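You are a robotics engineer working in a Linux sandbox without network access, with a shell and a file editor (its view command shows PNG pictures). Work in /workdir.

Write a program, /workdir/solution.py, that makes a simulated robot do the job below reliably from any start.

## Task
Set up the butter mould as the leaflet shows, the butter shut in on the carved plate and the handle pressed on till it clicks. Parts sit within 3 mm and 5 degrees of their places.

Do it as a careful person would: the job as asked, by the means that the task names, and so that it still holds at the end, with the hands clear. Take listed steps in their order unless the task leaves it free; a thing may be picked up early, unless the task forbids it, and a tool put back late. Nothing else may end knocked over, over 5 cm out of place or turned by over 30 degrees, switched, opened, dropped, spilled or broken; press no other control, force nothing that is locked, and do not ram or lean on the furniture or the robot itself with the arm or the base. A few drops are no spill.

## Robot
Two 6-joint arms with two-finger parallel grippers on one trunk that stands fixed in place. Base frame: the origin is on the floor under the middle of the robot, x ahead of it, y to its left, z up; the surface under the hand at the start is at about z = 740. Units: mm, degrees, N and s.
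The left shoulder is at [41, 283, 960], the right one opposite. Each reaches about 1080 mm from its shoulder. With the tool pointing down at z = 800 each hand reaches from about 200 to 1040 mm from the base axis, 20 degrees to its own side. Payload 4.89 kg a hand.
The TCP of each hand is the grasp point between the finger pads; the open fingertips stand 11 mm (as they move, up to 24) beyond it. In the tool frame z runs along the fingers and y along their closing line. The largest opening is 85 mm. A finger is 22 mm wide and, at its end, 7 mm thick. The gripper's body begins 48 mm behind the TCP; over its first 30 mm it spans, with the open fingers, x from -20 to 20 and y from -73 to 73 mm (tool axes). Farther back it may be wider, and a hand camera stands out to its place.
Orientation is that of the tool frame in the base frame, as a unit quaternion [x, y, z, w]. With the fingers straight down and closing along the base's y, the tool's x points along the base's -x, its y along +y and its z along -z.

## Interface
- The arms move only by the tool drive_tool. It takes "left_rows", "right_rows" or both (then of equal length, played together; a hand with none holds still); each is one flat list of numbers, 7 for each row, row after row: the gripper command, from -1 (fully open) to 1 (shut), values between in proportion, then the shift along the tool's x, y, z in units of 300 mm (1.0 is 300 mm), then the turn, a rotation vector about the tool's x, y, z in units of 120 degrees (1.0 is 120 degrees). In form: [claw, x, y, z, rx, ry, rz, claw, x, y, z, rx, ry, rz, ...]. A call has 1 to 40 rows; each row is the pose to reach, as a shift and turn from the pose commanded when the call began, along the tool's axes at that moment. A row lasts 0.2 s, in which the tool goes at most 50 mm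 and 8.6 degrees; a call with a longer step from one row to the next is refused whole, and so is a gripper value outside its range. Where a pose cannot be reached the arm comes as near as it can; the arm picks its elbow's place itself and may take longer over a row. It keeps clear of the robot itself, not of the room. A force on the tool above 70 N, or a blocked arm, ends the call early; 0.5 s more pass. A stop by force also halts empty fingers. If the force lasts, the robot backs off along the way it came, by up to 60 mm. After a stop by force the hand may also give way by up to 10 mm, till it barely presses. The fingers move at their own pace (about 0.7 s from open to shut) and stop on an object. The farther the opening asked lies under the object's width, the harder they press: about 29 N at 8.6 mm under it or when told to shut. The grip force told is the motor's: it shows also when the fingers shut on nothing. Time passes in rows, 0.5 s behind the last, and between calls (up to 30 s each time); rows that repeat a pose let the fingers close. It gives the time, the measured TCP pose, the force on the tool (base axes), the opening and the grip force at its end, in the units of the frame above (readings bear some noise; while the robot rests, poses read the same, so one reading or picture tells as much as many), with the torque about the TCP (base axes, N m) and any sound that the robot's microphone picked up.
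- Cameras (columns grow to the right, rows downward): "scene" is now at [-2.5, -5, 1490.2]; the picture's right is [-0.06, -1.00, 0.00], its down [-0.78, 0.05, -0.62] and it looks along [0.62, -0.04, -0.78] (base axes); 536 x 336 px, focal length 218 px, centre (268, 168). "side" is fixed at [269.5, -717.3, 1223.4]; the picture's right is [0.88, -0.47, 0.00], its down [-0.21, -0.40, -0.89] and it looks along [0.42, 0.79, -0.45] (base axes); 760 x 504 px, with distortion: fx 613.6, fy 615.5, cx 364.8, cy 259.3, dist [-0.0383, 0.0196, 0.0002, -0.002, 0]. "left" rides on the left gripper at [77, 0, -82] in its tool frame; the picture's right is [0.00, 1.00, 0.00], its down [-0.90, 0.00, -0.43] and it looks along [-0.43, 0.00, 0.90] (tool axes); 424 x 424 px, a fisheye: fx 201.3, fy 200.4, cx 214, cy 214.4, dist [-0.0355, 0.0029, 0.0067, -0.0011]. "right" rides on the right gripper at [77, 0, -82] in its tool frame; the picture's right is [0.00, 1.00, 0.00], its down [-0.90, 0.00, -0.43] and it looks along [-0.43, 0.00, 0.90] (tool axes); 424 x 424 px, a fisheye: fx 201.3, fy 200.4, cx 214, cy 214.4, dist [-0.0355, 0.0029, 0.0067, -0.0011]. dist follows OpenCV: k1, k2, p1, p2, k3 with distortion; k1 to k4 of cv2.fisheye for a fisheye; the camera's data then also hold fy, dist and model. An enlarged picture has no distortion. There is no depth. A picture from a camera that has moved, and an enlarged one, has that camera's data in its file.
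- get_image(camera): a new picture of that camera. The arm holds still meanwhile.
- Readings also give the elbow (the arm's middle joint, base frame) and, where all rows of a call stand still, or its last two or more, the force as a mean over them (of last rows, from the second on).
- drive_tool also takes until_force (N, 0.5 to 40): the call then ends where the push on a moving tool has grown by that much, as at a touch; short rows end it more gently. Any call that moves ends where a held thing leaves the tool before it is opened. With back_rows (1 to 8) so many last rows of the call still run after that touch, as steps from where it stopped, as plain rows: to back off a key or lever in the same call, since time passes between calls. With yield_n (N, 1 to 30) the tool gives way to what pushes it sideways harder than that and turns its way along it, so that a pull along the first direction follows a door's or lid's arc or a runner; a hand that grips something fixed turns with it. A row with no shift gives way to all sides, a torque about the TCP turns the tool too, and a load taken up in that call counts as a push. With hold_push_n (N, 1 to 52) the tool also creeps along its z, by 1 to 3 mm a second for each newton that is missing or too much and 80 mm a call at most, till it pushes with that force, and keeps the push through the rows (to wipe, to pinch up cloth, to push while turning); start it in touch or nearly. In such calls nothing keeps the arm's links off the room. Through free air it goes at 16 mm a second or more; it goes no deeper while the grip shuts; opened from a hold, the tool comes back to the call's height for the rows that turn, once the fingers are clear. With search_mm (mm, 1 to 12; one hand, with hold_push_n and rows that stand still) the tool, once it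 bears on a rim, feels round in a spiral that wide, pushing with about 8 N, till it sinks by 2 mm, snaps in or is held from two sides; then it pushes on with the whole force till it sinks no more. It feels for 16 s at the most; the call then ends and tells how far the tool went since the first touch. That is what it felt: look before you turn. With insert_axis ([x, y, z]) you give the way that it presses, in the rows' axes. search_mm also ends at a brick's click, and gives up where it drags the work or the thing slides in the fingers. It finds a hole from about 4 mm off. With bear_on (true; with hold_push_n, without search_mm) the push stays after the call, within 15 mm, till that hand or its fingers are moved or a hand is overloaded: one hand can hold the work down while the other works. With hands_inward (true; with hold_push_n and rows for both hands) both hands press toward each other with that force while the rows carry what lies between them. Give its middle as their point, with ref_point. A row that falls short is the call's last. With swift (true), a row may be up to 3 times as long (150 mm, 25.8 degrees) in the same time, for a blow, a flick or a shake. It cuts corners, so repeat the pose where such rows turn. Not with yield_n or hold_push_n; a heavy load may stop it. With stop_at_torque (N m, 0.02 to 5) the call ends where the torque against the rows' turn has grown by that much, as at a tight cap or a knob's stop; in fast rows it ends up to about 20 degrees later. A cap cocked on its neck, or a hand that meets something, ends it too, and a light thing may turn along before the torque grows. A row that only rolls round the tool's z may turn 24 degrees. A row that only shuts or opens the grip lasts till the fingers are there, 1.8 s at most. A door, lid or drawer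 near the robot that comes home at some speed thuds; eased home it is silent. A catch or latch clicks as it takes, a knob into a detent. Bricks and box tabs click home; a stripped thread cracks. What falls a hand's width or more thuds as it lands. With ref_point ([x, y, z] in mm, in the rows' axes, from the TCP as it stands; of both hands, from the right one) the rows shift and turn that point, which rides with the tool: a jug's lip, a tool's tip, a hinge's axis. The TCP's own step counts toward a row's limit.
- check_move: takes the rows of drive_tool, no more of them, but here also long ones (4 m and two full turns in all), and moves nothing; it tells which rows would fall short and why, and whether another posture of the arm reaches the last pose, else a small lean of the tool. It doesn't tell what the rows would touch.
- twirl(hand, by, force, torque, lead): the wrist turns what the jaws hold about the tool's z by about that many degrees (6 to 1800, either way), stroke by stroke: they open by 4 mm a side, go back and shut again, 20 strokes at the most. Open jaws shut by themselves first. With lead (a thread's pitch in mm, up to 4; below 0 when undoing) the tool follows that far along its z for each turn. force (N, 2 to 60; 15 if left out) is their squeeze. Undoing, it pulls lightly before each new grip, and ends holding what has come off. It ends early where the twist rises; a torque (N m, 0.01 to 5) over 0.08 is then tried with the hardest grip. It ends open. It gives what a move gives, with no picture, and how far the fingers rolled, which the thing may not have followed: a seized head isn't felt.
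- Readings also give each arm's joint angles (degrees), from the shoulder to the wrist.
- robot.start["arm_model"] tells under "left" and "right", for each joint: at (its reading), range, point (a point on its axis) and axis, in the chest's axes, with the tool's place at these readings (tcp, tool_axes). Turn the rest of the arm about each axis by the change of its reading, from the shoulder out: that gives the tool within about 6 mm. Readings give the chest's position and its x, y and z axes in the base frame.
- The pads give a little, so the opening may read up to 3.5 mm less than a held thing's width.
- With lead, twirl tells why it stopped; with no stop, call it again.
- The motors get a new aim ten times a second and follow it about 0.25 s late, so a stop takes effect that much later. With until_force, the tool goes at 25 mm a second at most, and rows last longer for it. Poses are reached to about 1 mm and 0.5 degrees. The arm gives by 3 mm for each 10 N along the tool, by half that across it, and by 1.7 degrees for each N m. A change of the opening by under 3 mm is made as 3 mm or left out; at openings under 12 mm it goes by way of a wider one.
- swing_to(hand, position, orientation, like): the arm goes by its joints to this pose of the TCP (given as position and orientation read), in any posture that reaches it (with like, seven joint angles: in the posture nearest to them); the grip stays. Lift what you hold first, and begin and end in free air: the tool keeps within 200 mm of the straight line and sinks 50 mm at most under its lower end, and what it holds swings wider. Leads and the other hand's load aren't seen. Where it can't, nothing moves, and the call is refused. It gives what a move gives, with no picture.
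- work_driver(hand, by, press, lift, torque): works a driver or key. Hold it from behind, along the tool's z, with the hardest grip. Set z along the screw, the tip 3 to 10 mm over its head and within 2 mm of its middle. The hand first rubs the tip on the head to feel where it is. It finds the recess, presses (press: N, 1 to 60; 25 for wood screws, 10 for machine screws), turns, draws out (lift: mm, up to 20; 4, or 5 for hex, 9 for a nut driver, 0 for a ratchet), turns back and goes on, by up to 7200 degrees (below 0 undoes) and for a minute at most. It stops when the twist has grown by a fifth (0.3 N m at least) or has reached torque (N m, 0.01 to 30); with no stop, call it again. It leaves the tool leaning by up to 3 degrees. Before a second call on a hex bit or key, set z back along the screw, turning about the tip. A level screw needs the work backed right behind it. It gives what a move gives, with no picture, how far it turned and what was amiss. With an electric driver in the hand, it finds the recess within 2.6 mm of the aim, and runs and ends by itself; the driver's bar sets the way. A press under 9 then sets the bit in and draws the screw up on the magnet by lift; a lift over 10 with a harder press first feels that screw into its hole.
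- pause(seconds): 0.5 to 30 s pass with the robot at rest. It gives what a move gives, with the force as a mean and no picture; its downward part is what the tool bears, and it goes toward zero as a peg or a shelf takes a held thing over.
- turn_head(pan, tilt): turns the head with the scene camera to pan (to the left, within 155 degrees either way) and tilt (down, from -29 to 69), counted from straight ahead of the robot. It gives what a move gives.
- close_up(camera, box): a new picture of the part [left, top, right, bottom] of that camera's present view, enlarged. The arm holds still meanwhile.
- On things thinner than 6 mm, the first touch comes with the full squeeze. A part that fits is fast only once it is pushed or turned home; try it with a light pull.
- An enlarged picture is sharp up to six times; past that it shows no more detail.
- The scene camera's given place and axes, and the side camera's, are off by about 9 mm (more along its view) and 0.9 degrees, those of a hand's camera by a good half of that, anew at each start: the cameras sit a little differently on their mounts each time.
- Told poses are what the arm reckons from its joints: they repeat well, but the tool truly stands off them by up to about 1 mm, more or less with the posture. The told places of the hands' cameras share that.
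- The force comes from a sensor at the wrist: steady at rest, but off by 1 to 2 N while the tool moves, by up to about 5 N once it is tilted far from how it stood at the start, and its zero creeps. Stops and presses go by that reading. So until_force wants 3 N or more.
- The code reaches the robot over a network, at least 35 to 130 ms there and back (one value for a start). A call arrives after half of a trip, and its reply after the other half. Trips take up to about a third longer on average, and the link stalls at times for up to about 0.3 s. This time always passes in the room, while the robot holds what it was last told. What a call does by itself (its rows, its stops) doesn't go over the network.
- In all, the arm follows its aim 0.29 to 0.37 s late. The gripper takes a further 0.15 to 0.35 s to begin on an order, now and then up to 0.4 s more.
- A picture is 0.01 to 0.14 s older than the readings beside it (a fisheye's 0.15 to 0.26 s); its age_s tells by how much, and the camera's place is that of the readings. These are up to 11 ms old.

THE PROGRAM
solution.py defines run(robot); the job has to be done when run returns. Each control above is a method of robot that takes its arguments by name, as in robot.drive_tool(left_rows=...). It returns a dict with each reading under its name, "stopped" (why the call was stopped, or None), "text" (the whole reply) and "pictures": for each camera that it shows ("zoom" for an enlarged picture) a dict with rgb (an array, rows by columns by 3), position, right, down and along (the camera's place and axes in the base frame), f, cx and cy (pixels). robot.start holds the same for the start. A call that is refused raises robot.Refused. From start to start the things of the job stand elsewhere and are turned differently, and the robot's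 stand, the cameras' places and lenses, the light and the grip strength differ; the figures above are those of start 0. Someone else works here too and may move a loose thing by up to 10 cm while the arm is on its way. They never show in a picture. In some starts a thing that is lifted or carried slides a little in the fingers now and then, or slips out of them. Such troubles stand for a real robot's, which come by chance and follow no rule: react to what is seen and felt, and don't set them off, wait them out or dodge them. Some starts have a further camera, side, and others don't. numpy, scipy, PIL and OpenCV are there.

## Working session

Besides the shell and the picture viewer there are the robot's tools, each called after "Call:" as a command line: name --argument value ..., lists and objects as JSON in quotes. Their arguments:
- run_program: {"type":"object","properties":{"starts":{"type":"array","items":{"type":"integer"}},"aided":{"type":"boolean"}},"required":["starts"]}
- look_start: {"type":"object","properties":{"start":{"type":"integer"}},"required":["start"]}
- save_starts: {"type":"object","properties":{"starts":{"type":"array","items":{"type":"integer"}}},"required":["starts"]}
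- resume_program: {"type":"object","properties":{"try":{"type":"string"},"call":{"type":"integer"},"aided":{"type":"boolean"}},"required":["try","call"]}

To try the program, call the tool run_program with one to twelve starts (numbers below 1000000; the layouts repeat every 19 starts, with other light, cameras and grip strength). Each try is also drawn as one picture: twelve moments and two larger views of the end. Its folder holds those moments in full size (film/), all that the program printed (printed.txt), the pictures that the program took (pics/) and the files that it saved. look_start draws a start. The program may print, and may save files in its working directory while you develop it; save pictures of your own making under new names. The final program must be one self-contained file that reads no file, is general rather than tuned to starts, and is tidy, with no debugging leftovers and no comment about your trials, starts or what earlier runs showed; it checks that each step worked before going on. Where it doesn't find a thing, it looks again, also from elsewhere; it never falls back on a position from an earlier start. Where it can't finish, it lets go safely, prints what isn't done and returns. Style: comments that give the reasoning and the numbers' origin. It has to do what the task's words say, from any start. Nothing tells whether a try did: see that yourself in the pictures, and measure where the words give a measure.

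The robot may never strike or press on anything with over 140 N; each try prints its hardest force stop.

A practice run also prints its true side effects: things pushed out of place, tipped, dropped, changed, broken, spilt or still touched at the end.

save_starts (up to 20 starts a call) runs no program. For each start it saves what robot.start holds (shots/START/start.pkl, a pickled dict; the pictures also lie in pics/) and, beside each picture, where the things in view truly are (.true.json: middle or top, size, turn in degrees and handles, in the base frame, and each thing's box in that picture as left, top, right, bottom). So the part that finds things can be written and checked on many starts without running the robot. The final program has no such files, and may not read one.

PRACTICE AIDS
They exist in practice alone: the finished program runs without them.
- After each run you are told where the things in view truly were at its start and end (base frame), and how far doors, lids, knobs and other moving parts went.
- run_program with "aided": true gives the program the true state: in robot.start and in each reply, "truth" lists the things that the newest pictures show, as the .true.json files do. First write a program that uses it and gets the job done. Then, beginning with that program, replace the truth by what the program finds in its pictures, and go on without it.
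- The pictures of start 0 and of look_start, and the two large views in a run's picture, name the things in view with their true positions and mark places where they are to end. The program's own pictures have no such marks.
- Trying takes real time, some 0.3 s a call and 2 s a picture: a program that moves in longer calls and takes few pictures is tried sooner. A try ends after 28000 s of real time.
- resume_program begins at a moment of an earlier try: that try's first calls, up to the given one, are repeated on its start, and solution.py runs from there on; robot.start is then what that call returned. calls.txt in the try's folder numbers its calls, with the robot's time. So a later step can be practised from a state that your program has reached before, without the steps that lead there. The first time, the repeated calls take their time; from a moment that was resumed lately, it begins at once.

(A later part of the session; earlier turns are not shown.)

```bash
cd /workdir && ls && wc -l src/*.py
```

```text
__pycache__
build.py
cal_left_cam.pkl
cal_left_tool.pkl
cal_right_cam.pkl
cal_right_tool.pkl
calls.py
chk.py
dev.py
devrun.py
draw.py
e1.py
ed.py
exp1.py
exp2.py
exp3.py
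exp4.py
exp5.py
exp6.py
exp7.py
exp8.py
exp9.py
harness.py
load.py
pics
runs
shots
solution.py
src
src_v1
src_v2
src_v3
src_v4
src_v5
src_v6
src_v7
start0
t1.py
t10.py
t11.py
t12.py
t13.py
t14.py
t15.py
t16.py
t17.py
t18.py
t19.py
t2.py
t20.py
t21.py
t22.py
t23.py
t24.py
t25.py
t26.py
t27.py
t28.py
t29.py
t3.py
t30.py
t31.py
t32.py
t33.py
t34.py
t35.py
t36.py
t37.py
t38.py
t39.py
t4.py
t40.py
t41.py
t42.py
t43.py
t44.py
t45.py
t46.py
t5.py
t6.py
t7.py
t8.py
t9.py
v
vis0.py
  237 src/a_geometry.py
  121 src/b_things.py
  422 src/c_vision.py
  197 src/d_hand.py
  261 src/e_plan.py
  283 src/f_job.py
  291 src/g_work.py
 1812 total
```

```bash
cd /workdir && cat src/a_geometry.py src/b_things.py
```

```text
import copy
import itertools
from contextlib import suppress
from dataclasses import dataclass
from functools import cache, cached_property

import cv2
import numpy as np
from scipy.spatial import ConvexHull, cKDTree
from scipy.spatial.transform import Rotation

# ---------------------------------------------------------------- poses (4 x 4, mm)

X, Y, Z = np.eye(3)
DOWN = np.diag([-1.0, 1.0, -1.0])        # fingers down, closing along y, camera toward the robot
inv = np.linalg.inv


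def turn(axis, degrees):
    return Rotation.from_rotvec(np.radians(degrees) * np.asarray(axis, float)).as_matrix()


def pose(p=(0, 0, 0), R=np.eye(3)):
    T = np.eye(4)
    T[:3, :3], T[:3, 3] = R, p
    return T


def twist(x):
    """The pose for a shift (mm) and a rotation vector (radians)."""
    return pose(x[:3], Rotation.from_rotvec(x[3:]).as_matrix())


def untwist(T):
    return np.r_[T[:3, 3], Rotation.from_matrix(T[:3, :3]).as_rotvec()]


def moved(T, shift):
    return pose(shift) @ T


def backed(tool, distance):
    return tool @ pose((0, 0, -distance))


def apply(T, points):
    return np.asarray(points, float) @ T[:3, :3].T + T[:3, 3]


def into(T, points):
    """Base-frame points in the frame of this pose."""
    return (points - T[:3, 3]) @ T[:3, :3]


def unit(v):
    return v / (np.linalg.norm(v, axis=-1, keepdims=True) + 1e-12)


def dot(a, b):
    return np.einsum("...i,...i", a, b)


def angle(a, b):
    return np.degrees(np.arccos(np.clip(unit(a) @ unit(b), -1, 1)))


def apart(A, B):
    """Distance (mm) and angle (degrees) between two poses."""
    x = untwist(inv(A) @ B)
    return np.linalg.norm(x[:3]), np.degrees(np.linalg.norm(x[3:]))


def swing(a, b):
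    """The least rotation that takes direction a to direction b."""
    axis = np.cross(a, b)
    if np.linalg.norm(axis) < 1e-9:
        axis = np.cross(a, X if abs(a[0]) < 0.9 else Y)
    return turn(unit(axis), angle(a, b))


def tool_down(yaw=0.0, pitch=0.0):
    """Tool axes; a negative pitch leans the hand away from its camera, which then rides on top."""
    return turn(Z, yaw) @ DOWN @ turn(Y, -pitch)


def lean_and_yaw(R):
    """Splits tool axes into a lean from the vertical (rotation vector) and a yaw (degrees)."""
    lean = swing(-Z, R[:, 2])
    flat = lean.T @ R @ DOWN
    return Rotation.from_matrix(lean).as_rotvec(), np.degrees(np.arctan2(flat[1, 0], flat[0, 0]))


def yaw_of(tool):
    return lean_and_yaw(tool[:3, :3])[1]


def line(start, goal, step=45.0, degrees=8.0):
    """Tool poses along a straight line. The yaw never wraps, which keeps the wrist off its stops."""
    (lean0, yaw0), (lean1, yaw1) = lean_and_yaw(start[:3, :3]), lean_and_yaw(goal[:3, :3])
    shift = goal[:3, 3] - start[:3, 3]
    turning = np.degrees(np.linalg.norm(lean1 - lean0)) + abs(yaw1 - yaw0)
    count = int(np.ceil(max(np.linalg.norm(shift) / step, turning / degrees, 1)))
    return [pose(start[:3, 3] + t * shift, Rotation.from_rotvec(lean0 + t * (lean1 - lean0)).as_matrix()
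                 @ tool_down(yaw0 + t * (yaw1 - yaw0))) for t in np.arange(1, count + 1) / count]


def grid(*axes):
    return np.stack(np.meshgrid(*axes, indexing="ij"), -1).reshape(-1, len(axes))


# ---------------------------------------------------------------- shapes

def block(low, high):
    """A convex solid as outward normals and offsets."""
    return np.vstack([np.eye(3), -np.eye(3)]), np.r_[high, np.negative(low)].astype(float)


def wire(low, high, spacing=7.0):
    """Points along the twelve edges of a block."""
    runs = [np.linspace(a, b, int((b - a) / spacing) + 2) for a, b in zip(low, high)]
    return np.vstack([grid(*(run if i == axis else run[[0, -1]] for i, run in enumerate(runs)))
                      for axis in range(3)])


class Shape:
    """A thing's edges, as samples to look for in pictures, and the convex solids that it fills."""

    def __init__(self, spacing=4.0):
        self.samples = np.zeros((0, 14))     # point, direction, both faces' normals, rounding, smooth
        self.solids, self.lengths, self.spacing = [], [], spacing

    @property
    def points(self):
        return self.samples[:, :3]

    @cached_property
    def core(self):
        """A lattice of points well inside the thing."""
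        low, high = self.points.min(0), self.points.max(0)
        lattice = grid(*(np.linspace(a + 3, b - 3, int((b - a) / 6) + 2) for a, b in zip(low, high)))
        return lattice[depth_in([(self, np.eye(4))], lattice) > 2]

    @cached_property
    def hull(self):
        return self.points[ConvexHull(self.points).vertices]

    def around(self, T, margin):
        """The corners of a box about the thing, larger by this margin."""
        return apply(T, grid(*zip(self.points.min(0) - margin, self.points.max(0) + margin)))

    def edge(self, a, b, n1, n2, rounding=0.0, smooth=False):
        a, b = np.array(a, float), np.array(b, float)
        # A wall seen edge-on is placed by its short cross edges alone, so these get more samples.
        length = np.linalg.norm(b - a)
        count = max(5 if length > 9 else 1, round(length / (2.5 if smooth else self.spacing)))
        rows = [np.r_[a + (b - a) * (i + 1) / (count + 1), unit(b - a), n1, n2, rounding, smooth]
                for i in range(count)]
        self.samples = np.vstack([self.samples, rows])
        self.lengths += [length / count] * count

    def prism(self, outline, width, rounding):
        """Edges of an anticlockwise outline in x and z, drawn out to this width along y."""
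        corners = np.array([(x, 0, z) for x, z in outline], float)
        normals = unit(np.cross(Y, np.roll(corners, -1, 0) - corners))
        half = Y * width / 2
        for i, a in enumerate(corners):
            b = corners[(i + 1) % len(corners)]
            for side in (-1, 1):
                self.edge(a + side * half, b + side * half, normals[i], side * Y, rounding)
            square = np.cross(normals[i - 1], normals[i])[1] < -0.9       # hollows and chamfers are sharp
            self.edge(a - half, a + half, normals[i - 1], normals[i], rounding * square)
        return self

    def box(self, length, width, foot, top, rounding):
        x = length / 2
        self.solids.append(block((-x, -width / 2, foot), (x, width / 2, top)))
        return self.prism([(-x, foot), (x, foot), (x, top), (-x, top)], width, rounding)

    def lathe(self, profile, sides=40):
        """A turned body about z from its (radius, z) profile, listed from the foot up."""
        profile = np.array(profile, float)
        steps = np.diff(profile, axis=0)
        slopes = np.vstack([(0, -1), unit(np.c_[steps[:, 1], -steps[:, 0]]), (0, 1)])
        spokes = [turn(Z, a)[:, 0] for a in np.arange(2 * sides) * 180 / sides]

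        def at(pair, k):
            return pair[0] * spokes[k % (2 * sides)] + pair[1] * Z

        for i, ring in enumerate(profile):
            for k in range(0, 2 * sides, 2):
                if slopes[i][0] * slopes[i + 1][1] > slopes[i][1] * slopes[i + 1][0]:
                    self.edge(at(ring, k - 1), at(ring, k + 1), at(slopes[i], k), at(slopes[i + 1], k))
                if i:
                    self.edge(at(profile[i - 1], k), at(ring, k), at(slopes[i], k - 1),
                              at(slopes[i], k + 1), smooth=True)
            if i and steps[i - 1][1] > 0:
                normals = np.array([at(slopes[i], k) for k in range(0, 2 * sides, 4)] + [Z, -Z])
                self.solids.append((normals, np.r_[np.full(sides // 2, slopes[i] @ ring),
                                                   ring[1], -profile[i - 1][1]]))
        return self


def wall(length, height, slot_at, slots_up):
    """A 10 mm board with two chamfered slots, 11 mm wide and 28 mm deep, in its top or bottom edge."""
    x, z = length / 2, height / 2
    a, b, floor, c = slot_at + 5.5, slot_at - 5.5, z - 28, 1.5
    half = np.array([(x, -z), (x, z), (a + c, z), (a, z - c), (a, floor), (b, floor), (b, z - c), (b - c, z)])
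    outline = np.vstack([half, half[::-1] * (-1, 1)])
    sign = 1 if slots_up else -1
    shape = Shape().prism(sign * outline, 10, 0.8)
    for x0, x1, z0, z1 in ((-x, x, -z, floor), (-x, -a, floor, z), (-b, b, floor, z), (a, x, floor, z)):
        z0, z1 = sorted((sign * z0, sign * z1))
        shape.solids.append(block((x0, -5, z0), (x1, 5, z1)))
    return shape


def depth_in(things, points):
    """How deep each point lies in any of these (shape, pose) things; outside it is negative."""
    depth = np.full(len(points), -1e3)
    for shape, T in things:
        local = into(T, points).T
        for normals, offsets in shape.solids:
            depth = np.maximum(depth, (offsets[:, None] - normals @ local).min(0))
    return depth


def hidden(things, points, eye, grow):
    """Which points these (shape, pose) things, grown by so many mm, hide from the eye."""
    result = np.zeros(len(points), bool)
    for shape, T in things:
        start = into(T, points).T
        ray = into(T, eye)[:, None] - start
        for normals, offsets in shape.solids:
            rate = normals @ ray + 1e-9
            cross = (offsets[:, None] + grow - normals @ start) / rate
            result |= np.where(rate < 0, cross, 0).max(0) < np.where(rate > 0, cross, 1).min(0)
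    return result


# ---------------------------------------------------------------- the things, by their measured sizes

def tip_reach(gap):
    """How far the fingertips stand beyond the TCP; measured by touching a flat top."""
    return np.interp(gap, (0, 25, 38, 46, 60, 85), (24, 23.8, 22.5, 21.6, 18.8, 10.8))


@cache
def gripper(gap, camera=True):
    """The hand in its own frame, a little oversize: fingertips, linkages, body, wrist and camera."""
    tip, half = tip_reach(gap), gap / 2
    span = 64 + 9 * gap / 85
    blocks = [((-20, -12, -78), (20, 12, -56))]
    blocks += [((-x, -y, -200), (x, y, -78)) for x, y in ((52, 22), (42, 42), (22, 52))]
    for side in (-1, 1):
        for x, inner, outer, z0, z1 in ((11, half, half + 8, tip - 14, tip),
                                        (11, half, half + 14, tip - 38, tip - 14),
                                        (19, max(half - 6, min(half, 10)), min(half + 38, span), -48, tip - 36),
                                        (20, 12, span, -78, -48)):
            y0, y1 = sorted((side * inner, side * outer))
            blocks.append(((-x, y0, z0), (x, y1, z1)))
    if camera:
        blocks.append(((40, -25, -135), (102, 25, -74)))
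    shape = Shape()
    shape.solids = [block(*corners) for corners in blocks]
    shape.samples = np.vstack([wire(*corners) for corners in blocks])
    return shape


def butter(width):
    return Shape().box(89, width, -17, 17, 2.8)


def cuts(*corners):
    """These blocks and their mirror images across x = 0."""
    shape = Shape()
    shape.solids = [(normals * (side, 1, 1), offsets)
                    for normals, offsets in itertools.starmap(block, corners) for side in (-1, 1)]
    return shape


# The slab's frame is the middle of its top, with the grooves along y and x away from the robot.
SLAB = Shape().box(125, 180, -26, 0, 0)
BOARD_Z, TABLE_Z = -26, -38
PLATE = Shape().box(90, 46, -1, 9, 0.8).box(60, 24, -9, -1, 0.8)
SIDE = wall(150, 68, 51, True)
END = wall(104, 56, 29, False)
BUTTER = butter(45)
PRESSER = Shape().box(90, 46, -19, 3, 1.5).lathe([(6, 3), (6, 17.5), (4.5, 19)], 20)
HANDLE = Shape().lathe([(13, -21), (13, -1), (19, 5), (19, 15), (11, 21)])


class Kind:
    """A kind of part. Its frame: x along its length, y across it, z up as it sits in the mould.

    colour: ranges of log(red / green), log(blue / green) and log(green), against the slab's white.
    rests: for each way that it can lie on a flat top, the direction in its frame that then points up.
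    grips: (closing axis, in degrees about x from y; width; place of the middle along that axis).
    entry: how far above its seat it first meets the mould; fall: how far above it may be let go."""

    def __init__(self, name, shape, colour, rests, grips=(), entry=0, fall=0):
        self.name, self.shape, self.colour, self.rests = name, shape, colour, rests
        self.grips, self.entry, self.fall = grips, entry, fall
        self.soft, self.round = shape is BUTTER, shape is HANDLE
        # The rotations that leave it as it was; a round part's in steps.
        spins = [turn(Z, a) for a in range(0, 360, 15 if self.round else 180)]
        self.likenesses = spins + [R @ turn(X, 180) for R in spins if self.soft]

    def degrees(self, A, B):
        """The angle between two poses of it, as far as it shows."""
        if self.round:
            return angle(A[:3, 2], B[:3, 2])
        cosine = max(np.trace(A[:3, :3].T @ B[:3, :3] @ R) - 1 for R in self.likenesses) / 2
        return np.degrees(np.arccos(np.clip(cosine, -1, 1)))

    def alike(self, A, B, distance, degrees):
        return np.linalg.norm((A - B)[:3, 3]) < distance and self.degrees(A, B) < degrees


WHITE = ((-0.12, 0.12), (-0.15, 0.15), (-0.5, 0.5))
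BEECH = ((0.15, 0.33), (-0.58, -0.28), (-1.3, -0.1))
CHERRY = ((0.3, 0.55), (-0.7, -0.28), (-1.8, -0.4))
YELLOW = ((0.0, 0.12), (-0.75, -0.35), (-0.7, 0.3))

MARBLE_SLAB = Kind("slab", SLAB, WHITE, [Z])
CARVED_PLATE = Kind("carved plate", PLATE, CHERRY, [Z, -Z, X, Y], [(0, 46, 0), (90, 10, 4), (90, 18, 0)], entry=8)
LONG_SIDE = Kind("long side", SIDE, BEECH, [Z, -Z, X, Y], [(0, 10, 0), (90, 68, 0)], entry=12)
SHORT_END = Kind("short end", END, CHERRY, [Z, -Z, X, Y], [(0, 10, 0), (90, 56, 0)], entry=56)
# The fingers don't fit between the walls, so butter and presser slide the last bit down between them.
# Where the butter lies tilted, with an edge in the air, it can also be taken across its diagonal.
BUTTER_PAT = Kind("butter", BUTTER, YELLOW, [Z, X, Y], [(0, 45, 0), (90, 34, 0), (37, 53, 0), (-37, 53, 0)],
                  entry=46, fall=29)
# Overturned, the presser leans on its peg and a long or a short edge.
MOULD_PRESSER = Kind("presser", PRESSER, BEECH, [Z, X, Y, turn(X, 136)[2], turn(Y, 157)[2]],
                     [(0, 46, 0), (90, 22, -8)], entry=12, fall=4)
# On its side the handle lies on the rims of its foot and its head, 14 degrees off the level.
PRESSER_HANDLE = Kind("handle", HANDLE, CHERRY, [Z, -Z, turn(Y, 76)[2]], [(0, 38, 0), (0, 26, 0)], entry=16)

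# The leaflet's steps in its order, with each part's seat in the slab's frame.
ALONG = turn(Z, 90)
STEPS = [(CARVED_PLATE, pose((0, 0, 1), ALONG)),
         (LONG_SIDE, pose((29, 0, 22), ALONG)), (LONG_SIDE, pose((-29, 0, 22), ALONG)),
         (SHORT_END, pose((0, -51, 28))), (SHORT_END, pose((0, 51, 28))),
         (BUTTER_PAT, pose((0, 0, 27), ALONG)),
         (MOULD_PRESSER, pose((0, 0, 63), ALONG)),
         (PRESSER_HANDLE, pose((0, 0, 87)))]

# What stands about the mould and is only to be kept clear of. Each has its frame on the table top.
TABLE = Shape(500).box(3000, 3000, -50, 0, 0)
BOARD = Shape(8).box(300, 600, 0, 12, 0)
COUNTER = Shape(8).box(608, 608, 0, 164, 0)
LEAFLET = Shape(8).prism([(0, 0), (182, 0), (182, 260)], 420, 0)
LEAFLET.solids = [(np.array([unit(np.array([-260, 0, 182])), X, Y, -Y, -Z]), np.array([0, 182, 210, 210, 0]))]
# In the board's frame: its two racks, and in their slots the walls in the order of the steps.
RACKS = {Shape().box(108, 172, 12, 24, 0): pose((-60, 200, 0)), Shape().box(108, 126, 12, 24, 0): pose((65, 200, 0))}
# The grooves and the pocket in the slab, and the slots in the racks.
HOLLOWS = {SLAB: cuts(((22, -77, -12), (36, 77, 9)), ((0, -32, -8), (14, 32, 9))),
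           **{rack: cuts(((23, -half, 12), (37, half, 33))) for rack, half in zip(RACKS, (78, 55))}}
SLOTS = [pose((x, 200, 12 + z), ALONG) for x, z in ((-30, 34), (-90, 34), (35, 28), (95, 28))]
```

```bash
cd /workdir && cat src/c_vision.py
```

```text
# ---------------------------------------------------------------- pictures and model fitting

def camera_axes(picture):
    axes = np.array([picture["right"], picture["down"], picture["along"]]).T
    return Rotation.from_matrix(axes).as_matrix()


def project(lens, camera, points):
    """Pixels of base-frame points, for a plain or a fisheye lens; far outside for those behind it."""
    x, y, z = (points @ axis - camera[:3, 3] @ axis for axis in camera[:3, :3].T)
    if lens.get("model") == "fisheye":
        radius = np.hypot(x, y) + 1e-9
        theta = np.arctan2(radius, z)
        scale = theta * np.polyval(np.r_[lens["dist"][::-1], 1], theta ** 2) / radius
    else:
        scale = 1 / np.maximum(z, 1e-3)
    return np.stack([x * scale * lens["f"] + lens["cx"], y * scale * lens.get("fy", lens["f"]) + lens["cy"]], -1)


def sample(image, pixels, how=cv2.INTER_LINEAR):
    return cv2.remap(image, pixels.astype(np.float32), None, how, borderMode=cv2.BORDER_REPLICATE)


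def blur(image, sigma):
    return cv2.GaussianBlur(image, (0, 0), sigma)


def contrast_image(rgb):
    """Brightness and two colour ratios; shadows leave the ratios alone, so real edges count more."""
    r, g, b = cv2.split(blur(rgb.astype(np.float32), 0.8))
    light = (r + g + b) / 3
    gain = 150 / (light + 30)
    return cv2.merge([light, blur((r - g) * gain, 0.6) * 1.5, blur(((r + g) / 2 - b) * gain, 0.6)])


def edge_field(image, sigma, floor):
    """Edge direction as (cos, sin) of its doubled angle; the length saturates above this contrast."""
    smooth = blur(image, sigma)
    gx, gy = (cv2.Sobel(smooth, -1, dx, 1 - dx, scale=sigma / 8) for dx in (1, 0))
    xx, yy, xy = dot(gx, gx), dot(gy, gy), dot(gx, gy)
    return cv2.merge([xx - yy, 2 * xy]) / (xx + yy + floor ** 2)[..., None]


class View:
    """An undistorted picture, the place of its camera, the hand that was in it, and its white."""

    def __init__(self, picture, camera, hand=(), white=None):
        self.lens, self.camera, self.hand = picture, camera, list(hand)
        self.rgb = picture["rgb"]
        self.white = np.percentile(self.rgb, 98) if white is None else white
        self.image = contrast_image(self.rgb)
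        self.fields, self.tints = {}, {}

    @property
    def eye(self):
        return self.camera[:3, 3]

    def pixels(self, points):
        return project(self.lens, self.camera, points)

    def inside(self, pixels, margin=3):
        (height, width), u, v = self.rgb.shape[:2], pixels[..., 0], pixels[..., 1]
        return (u > margin) & (v > margin) & (u < width - 1 - margin) & (v < height - 1 - margin)

    def scale(self, point):
        """Pixels to the mm at this point."""
        return self.lens["f"] / max(20.0, (point - self.eye) @ self.camera[:3, 2])

    def field(self, sigma):
        sigma = float(np.clip(round(sigma), 1, 6))
        if sigma not in self.fields:
            self.fields[sigma] = edge_field(self.image, sigma, 2.5)
        return self.fields[sigma]

    def tint(self, colour):
        """How well each pixel matches the colour, from 0 to 1."""
        if colour not in self.tints:
            r, g, b = cv2.split(np.log(blur(self.rgb.astype(np.float32), 1.0) / self.white + 0.01))
            miss = sum(((value - np.clip(value, *span)) / slack) ** 2
                       for value, span, slack in zip((r - g, b - g, g), colour, (0.05, 0.09, 0.25)))
            self.tints[colour] = np.exp(-miss).astype(np.float32)
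        return self.tints[colour]

    def only(self, colour):
        """The same view with no edges but those about this colour."""
        view = copy.copy(self)
        view.image, view.fields = cv2.merge([100 * self.tint(colour)] * 3), {}
        return view

    @cached_property
    def rays(self):
        """For each pixel, how far it looks to the right and down."""
        rows, columns = np.indices(self.rgb.shape[:2], np.float32)
        return np.float32([columns - self.lens["cx"], rows - self.lens["cy"]]) / np.float32(self.lens["f"])

    @cached_property
    def unhindered(self):
        """1 for the pixels that look past the hand."""
        rays = cv2.resize(np.dstack([*self.rays, np.ones_like(self.rays[0])]), (50, 50))
        free = ~hidden(self.hand, apply(self.camera, 300 * rays.reshape(-1, 3)), self.eye, 1.0)
        return cv2.resize(free.reshape(50, 50).astype(np.float32), self.rgb.shape[1::-1])

    def shows(self, points, others=()):
        """Which of the points are in the picture and not hidden."""
        return (self.inside(self.pixels(points)) & ~hidden(others, points, self.eye, -0.5)
                & ~hidden(self.hand, points, self.eye, 1.0))

    def edges(self, shape, T, others=()):
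        """The shape's edge samples that show: points, their normals in the picture, which are outline."""
        s = shape.samples
        points = apply(T, s[:, :3])
        along, n1, n2 = (s[:, i:i + 3] @ T[:3, :3].T for i in (3, 6, 9))
        ray = unit(self.eye - points)
        f1, f2 = dot(n1, ray), dot(n2, ray)
        outline = (f1 > 0) != (f2 > 0)
        # A crease beside a face seen at a glancing angle merges with the outline next to it.
        keep = outline | ((np.minimum(f1, f2) > 0.2) & (s[:, 13] == 0))
        # A rounded edge shows where the ray grazes it, or as a crease half way round it.
        graze = unit(np.cross(along, ray))
        out = np.where(outline[:, None], graze * np.sign(dot(graze, n1 + n2))[:, None], unit(n1 + n2))
        points += s[:, 12:13] * (out - n1 - n2)
        keep &= self.inside(self.pixels(points))
        points, along, out, outline = points[keep], along[keep], out[keep], outline[keep]
        keep = self.shows(points, others) & ~hidden([(shape, T)], points + 1.3 * out, self.eye, 0)
        points = points[keep]
        tangent = unit(self.pixels(points + along[keep]) - self.pixels(points))
        return points, tangent[:, ::-1] * (-1, 1), outline[keep]

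    def find_edges(self, pixels, normals, reach):
        """Offset (pixels) and contrast of the best edge within reach across each expected one."""
        step = max(0.5, reach / 24)
        offsets = np.arange(-np.ceil(reach / step) - 2, np.ceil(reach / step) + 2.5) * step
        line = pixels[:, None] + offsets[:, None] * normals[:, None]
        tangent = normals[:, None, ::-1] * (-1, 1)
        profile = sum(sample(self.image, line + k * tangent) for k in (-3, -1.5, 0, 1.5, 3)) / 5
        slope = np.linalg.norm(profile[:, 2:] - profile[:, :-2], axis=2) / (2 * step)
        before, here, after = slope[:, :-2], slope[:, 1:-1], slope[:, 2:]
        offsets = offsets[2:-2]
        merit = np.sqrt(here) * np.exp(-(offsets / reach) ** 2) * ((here >= before) & (here > after))
        best = np.arange(len(pixels)), merit.argmax(1)
        a, b, c = before[best], here[best], after[best]
        vertex = np.clip(0.5 * (a - c) / np.minimum(a - 2 * b + c, -1e-6), -1, 1)
        return offsets[best[1]] + vertex * step, b * (merit[best] > 0)

    def misfit(self, shape, T, others, reach):
        """For each edge sample: point, gradient, offset (mm) to the edge seen, weight, outline or not.

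        The gradient tells how the offset shrinks as the point moves."""
        points, normals, outline = self.edges(shape, T, others)
        if not len(points):
            return points, points, *np.zeros((2, 0)), outline
        pixels, scale = self.pixels(points), self.scale(T[:3, 3])
        offset, contrast = self.find_edges(pixels, normals, max(2.0, reach * scale))
        gradient = np.stack([dot(self.pixels(points + 0.1 * axis) - pixels, normals)
                             for axis in np.eye(3)], 1) / (0.1 * scale)
        # Grain and wood figure give slopes of 1 to 2 levels a pixel, a true edge 3 and far more.
        weight = np.clip((contrast - 1) / 2, 0, 1)
        return points, gradient, offset / scale, weight, outline


def robust(offset, weight, outline, reach):
    """Least-squares weights: creases are less exact than outlines, and far offsets are other edges."""
    return weight * np.where(outline, 1, 0.3) / (1 + (offset / (0.3 * reach)) ** 2) ** 2


def edge_scores(views, shape, T, others, moves, sigma):
    """For each small move (shift and rotation vector in base axes), how well the edges match the blurred pictures'."""
    total, count = np.zeros(len(moves)), 0.0
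    for view in views:
        points, normals, outline = view.edges(shape, T, others)
        if len(points):
            thin = slice(None, None, 1 + len(points) // 120)
            points, (nx, ny), weight = points[thin], normals[thin].T, np.where(outline[thin], 1, 0.4)
            pixels = view.pixels(points + moves[:, None, :3] + np.cross(moves[:, None, 3:], points - T[:3, 3]))
            found = sample(view.field(sigma * view.scale(T[:3, 3])), pixels)
            total += (dot(found, np.c_[nx * nx - ny * ny, 2 * nx * ny]) * view.inside(pixels)) @ weight
            count += weight.sum()
    return total / (count + 5)


def slide(views, shape, T, others, directions, reach, step=2.0):
    """Tries all shifts along two directions; gives the best edge score and its pose."""
    span = np.arange(-reach, reach + 0.1, step)
    shifts = grid(span, span) @ np.array(directions)
    scores = edge_scores(views, shape, T, others, np.c_[shifts, 0 * shifts], 0.4 * step)
    scores -= 0.05 * np.linalg.norm(shifts, axis=1) / reach
    return scores.max(), moved(T, shifts[scores.argmax()])


def home_in(views, shape, T, others):
    """Betters a rough pose: tries moves at random, each round about the best of the round before."""
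    chance, spread = np.random.default_rng(0), np.diag(np.r_[4, 4, 5, np.radians([8, 8, 8])] ** 2)
    for sigma in (2.0, 1.5, 1.2, 1.0, 0.8):
        moves = chance.multivariate_normal(np.zeros(6), spread, 600)
        best = moves[np.argsort(edge_scores(views, shape, T, others, moves, sigma))[-20:]]
        move, spread = best.mean(0), np.cov(best.T) + 0.1 * spread
        T = pose(T[:3, 3] + move[:3], twist(move)[:3, :3] @ T[:3, :3])
    return T


def evidence(views, shape, T, others=(), within=0.7):
    """The share of the outline that lies on picture edges, and a count of all edges for and against."""
    found, outlined, count = 0.0, 0, 0.0
    for view in views:
        _, _, offset, weight, outline = view.misfit(shape, T, others, 2 * within)
        miss = np.abs(offset) / max(within, 1 / view.scale(T[:3, 3]))
        found, outlined = found + weight[outline & (miss < 1)].sum(), outlined + outline.sum()
        count += (1.7 * weight * np.exp(-miss ** 2) - 0.7) @ np.where(outline, 1, 0.5)
    return found / max(outlined, 15), count


def support(views, shape, T, others=(), within=0.7):
    return evidence(views, shape, T, others, within)[0]


def colour_match(views, kind, T, others=()):
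    """How well the colour where the part should show is its own, from 0 to 1."""
    points, values = apply(T, kind.shape.core), []
    for view in views:
        shown = points[view.shows(points, others)]
        if len(shown):
            values += list(sample(view.tint(kind.colour), view.pixels(shown)[None])[0])
    return sum(values) / max(len(values), 5)


def certainty(views, kind, T, others):
    """Up to 1.3; under 0.85 the part is not there. Gloss and shade can spoil the colour, so it counts less."""
    return support(views, kind.shape, T, others) + 0.3 * colour_match(views, kind, T, others)


def fit(views, shape, T, others=(), freedom=(20, 20, 20, 20, 20, 20), reach=5.0, axes=None):
    """Draws the shape onto the pictures' edges (Gauss-Newton) and gives its pose.

    freedom: the expected errors of T along and about its own or the given axes, in mm and degrees."""
    basis = np.kron(np.eye(2), np.eye(3) if axes is None else T[:3, :3].T @ axes)
    stiffness = basis / np.r_[freedom[:3], np.radians(freedom[3:])] ** 2 @ basis.T
    start = T
    for reach in np.geomspace(reach, 1.0, 9):
        H, b = stiffness.copy(), -stiffness @ untwist(inv(start) @ T)
        for view in views:
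            points, gradient, offset, weight, outline = view.misfit(shape, T, others, reach)
            gradient = gradient @ T[:3, :3]
            J = np.c_[gradient, np.cross(into(T, points), gradient)]
            weighted = J.T * robust(offset, weight, outline, reach) / (0.6 * reach) ** 2
            H, b = H + weighted @ J, b + weighted @ offset
        T = T @ twist(np.linalg.solve(H, b))
    return T


def fit_mount(views, slab):
    """Finds how a hand camera sits on its mount, and the level slab's pose, from views of the slab."""
    told, masks = [view.camera for view in views], [view.only(WHITE) for view in views]
    # Expected errors: 5 mm (10 along the view) and 0.6 degrees for the mount; the slab is level.
    stiffness = np.diag(1 / np.r_[5, 5, 10, [0.01] * 3, 30, 30, 30, 1e-5, 1e-5, 0.2] ** 2)
    x = np.zeros(12)
    for reach in np.r_[np.geomspace(45, 1, 18), 1]:
        H, b = stiffness.copy(), -stiffness @ x
        T = slab @ twist(x[6:])
        # From afar the edges of the racks would pass for the slab's, so at first only white counts.
        for view, camera in zip(masks if reach > 5 else views, told):
            view.camera = camera @ twist(x[:6])
            points, gradient, offset, weight, outline = view.misfit(SLAB, T, (), reach)
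            J = []
            for frame, sign in ((view.camera, -1), (T, 1)):
                local = sign * gradient @ frame[:3, :3]
                J += [local, np.cross(into(frame, points), local)]
            J = np.hstack(J)
            weighted = J.T * robust(offset, weight, outline, reach) / (0.6 * reach) ** 2
            H, b = H + weighted @ J, b + weighted @ offset
        x += np.linalg.solve(H, b)
    return twist(x[:6]), slab @ twist(x[6:])


# ---------------------------------------------------------------- searching pictures for a part

STOREY = 38 / 3     # mm; the tops of table, board, racks and slab are about this far above each other
CELLS = 2
CELL = STOREY / CELLS


def buried(things, points):
    """How deep each point lies in any of these things, and not in a groove or slot of theirs."""
    hollows = [(HOLLOWS[shape], T) for shape, T in things if shape in HOLLOWS]
    return np.minimum(depth_in(things, points), -depth_in(hollows, points))


class Lattice:
    """What several views tell of each point of a block of space: edges by their direction, and colour."""

    def __init__(self, views, others, corner, size):
        self.views, self.size, self.known, self.count = [], size, {}, 0
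        # z runs slowest, so that a shift of the whole lattice is a slice of its flat array.
        layer = corner + CELL * grid([0], np.arange(size[1]), np.arange(size[0]))[:, ::-1]
        self.taken = np.ravel([buried(others, layer + z * CELL * Z) > CELL for z in range(size[2])])
        for view in views:
            free, scale = view.unhindered, view.scale(layer.mean(0) + 30 * Z)
            pixels = np.array([view.pixels(layer + z * CELL * Z) for z in range(size[2])], np.float32)
            seen = (sample(free, pixels) > 0.5) & view.inside(pixels)
            # The edges of what is known already would pass for those of the part that is sought.
            fresh = np.ones_like(free)
            for shape, T in others:
                for pixel in view.pixels(view.edges(shape, T, [thing for thing in others if thing[0] is not shape])[0]):
                    cv2.circle(fresh, np.round(pixel).astype(int), round(2.5 * scale), 0, -1)
            self.count += seen.astype(np.float32)
            self.views.append((view, np.where(seen[..., None], pixels + 0.5, -1).astype(np.int16),
                               view.field(scale) * fresh[..., None], 2 * round(0.6 * CELL * scale) + 1))

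    def agreed(self, images, chance):
        """Up to 100 where all views that see a point show a thing there; below 0 where few do."""
        total = sum(cv2.remap(image, pixels, None, cv2.INTER_NEAREST)
                    for image, (_, pixels, _, _) in zip(images, self.views))
        share = total / np.maximum(self.count, 1)
        return (50 * (share ** 2 - chance) * np.minimum(self.count, 2)).astype(np.int16).ravel()

    def colour(self, colour):
        """A part can't be inside another thing, however much the leaflet's drawings look like it."""
        return np.where(self.taken, np.int16(-300), self.agreed([view.tint(colour) for view, *_ in self.views], 0.5))

    def edges(self, directions):
        """For each direction, the edges that run about that way."""
        keys = np.round(2.4 * directions / np.abs(directions).max(1, keepdims=True)).astype(int)
        keys = [max(tuple(a), tuple(b)) for a, b in zip(keys.tolist(), (-keys).tolist())]
        for key in set(keys) - set(self.known):
            images = []
            for view, _, field, spread in self.views:
                x, y, z = np.float32(key @ view.camera[:3, :3])
                u, v = x - view.rays[0] * z, y - view.rays[1] * z
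                match = (field[..., 0] * (v * v - u * u) - field[..., 1] * 2 * u * v) / (u * u + v * v + 1e-6)
                images.append(cv2.dilate(np.maximum(match, 0), np.ones((spread, spread))))
            self.known[key] = self.agreed(images, 0.2)
        return [self.known[key] for key in keys]

    def index(self, points):
        """Where in the flat arrays these offsets from the corner lie."""
        return (np.round(points / CELL).astype(int) @ (1, self.size[0], self.size[0] * self.size[1])).tolist()


@cache
def attitudes(kind, tilt):
    """The ways that a part can be turned up to this tilt, in steps that move its ends by two cells."""
    step = min(15, np.degrees(2 * CELL / np.linalg.norm(kind.shape.points, axis=1).max()))
    angles = [(yaw, -rise, roll) for rise in np.linspace(0, 90, round(90 / step) + 1)
              for roll in ([0] if kind.round else range(0, 360, 15))
              for yaw in np.arange(0, 360 if rise else 180, step / max(np.cos(np.radians(rise)), 0.01))]
    turns = Rotation.from_euler("ZYX", angles, degrees=True).as_matrix()
    if kind.round:
        return np.vstack([turns @ turn(Y, 90), turns @ turn(Y, -90)])
    return turns[turns[:, 2, 2] > np.cos(np.radians(tilt)) - 1e-6]


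def candidates(views, kind, others, foot, radius, levels=1, tilt=180):
    """Rough poses of a part, the likeliest first. Its lowest point is within the radius of the foot,
    on that level or one of the next higher ones."""
    shape, turns = kind.shape, attitudes(kind, tilt)
    half, span = int(np.linalg.norm(shape.points, axis=1).max() / CELL) + 1, 2 * int(radius / CELL) + 1
    width, height = span + 2 * half, int(np.ptp(turns[:, 2] @ shape.hull.T, axis=1).max() / CELL) + 2
    corner = foot - CELL * (width // 2) * (X + Y)
    lattice = Lattice(views, others, corner, (width, width, CELLS * levels + height))
    colour, eye = lattice.colour(kind.colour), unit(np.mean([view.eye for view in views], 0) - foot)
    # Each sample stands for about 7 mm of edge, and the colour counts as much as 140 mm of it.
    samples = shape.samples[np.diff(np.cumsum(shape.lengths) // 7, prepend=0) > 0]
    points, along, n1, n2 = (samples[:, i:i + 3] for i in (0, 3, 6, 9))
    directions, which = np.unique(np.round(along, 3), axis=0, return_inverse=True)
    core, found = shape.core[np.linspace(0, len(shape.core) - 1, 20).astype(int)], []
    for R in turns:
        f1, f2 = n1 @ (eye @ R), n2 @ (eye @ R)
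        shown = (np.maximum(f1, f2) > 0.1) & (np.abs(along @ (eye @ R)) < 0.95)
        shown &= (samples[:, 13] == 0) | (np.minimum(f1, f2) < 0.1)
        middle = np.array([half * CELL, half * CELL, -(shape.hull @ R[2]).min()])
        edges = lattice.edges(directions @ R.T)
        score = np.zeros((levels, span * width), np.int16)
        for channel, at in zip([edges[i] for i in which[shown]] + [colour] * len(core),
                               lattice.index(np.vstack([points[shown], core]) @ R.T + middle)):
            score += channel[at:at + CELLS * levels * width ** 2].reshape(levels, -1)[:, :span * width]
        score = score.reshape(levels, span, width)[..., :span]
        level, y, x = np.unravel_index(score.argmax(), score.shape)
        found.append((score[level, y, x], pose(corner + middle + CELL * np.array([x, y, CELLS * level]), R)))
    taken = []
    for _, T in sorted(found, key=lambda pair: -pair[0]):
        if not any(kind.alike(T, U, 12, 20) for U in taken):
            taken.append(T)
            yield T


def sticks_in(shape, T, others, slack=4.5):
    """Whether the part would run through something."""
    return (np.mean(buried(others, apply(T, shape.core)) > slack / 2) > 0.08
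            or buried(others, apply(T, shape.points)).max() > slack)


def would_rest(shape, T, others, slack=4.5):
    """Whether the part's centre of mass is over what it touches."""
    points, centre = apply(T, shape.points), apply(T, shape.core.mean(0))
    touching = points[depth_in(others, points) > -slack, :2].astype(np.float32)
    return len(touching) > 0 and cv2.pointPolygonTest(cv2.convexHull(touching), centre[:2], True) > -slack


def best_views(views, point, count=3):
    """The views that show this point largest."""
    showing = [view for view in views if view.inside(view.pixels(point), 25) and view.shows(point[None])[0]]
    return sorted(showing, key=lambda view: -view.scale(point))[:count]


def locate(views, kind, guesses, others):
    """Fits the part at the first guesses; gives the poses that the pictures bear out, the best first."""
    shape, found, enough = kind.shape, [], 40
    for tried, T in enumerate(T for T in itertools.islice(guesses, 300) if not sticks_in(shape, T, others, 10)):
        near = best_views(views, T[:3, 3])
        T = fit(near, shape, home_in(near, shape, T, others), others, reach=3)
        (share, count), colour = evidence(near, shape, T, others), colour_match(near, kind, T, others)
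        # It may lean on something that has itself been moved, so a want of support only calls for more proof.
        rests = would_rest(shape, T, others)
        if share + 0.3 * colour > (0.75 if rests else 1.05) and colour > 0.3 and not sticks_in(shape, T, others):
            found.append((count * share * colour * (1 if rests else 0.6), T))
            # A part fitted the wrong way up can have 80 % of its outline on edges, but hardly 90.
            enough = min(enough, 4 if share > 0.9 and count > 120 else 24)
        if tried >= enough:
            break
    ranked = [T for _, T in sorted(found, key=lambda pair: -pair[0])]
    return [T for i, T in enumerate(ranked) if all(np.linalg.norm((T - U)[:3, 3]) > 20 for U in ranked[:i])]
```

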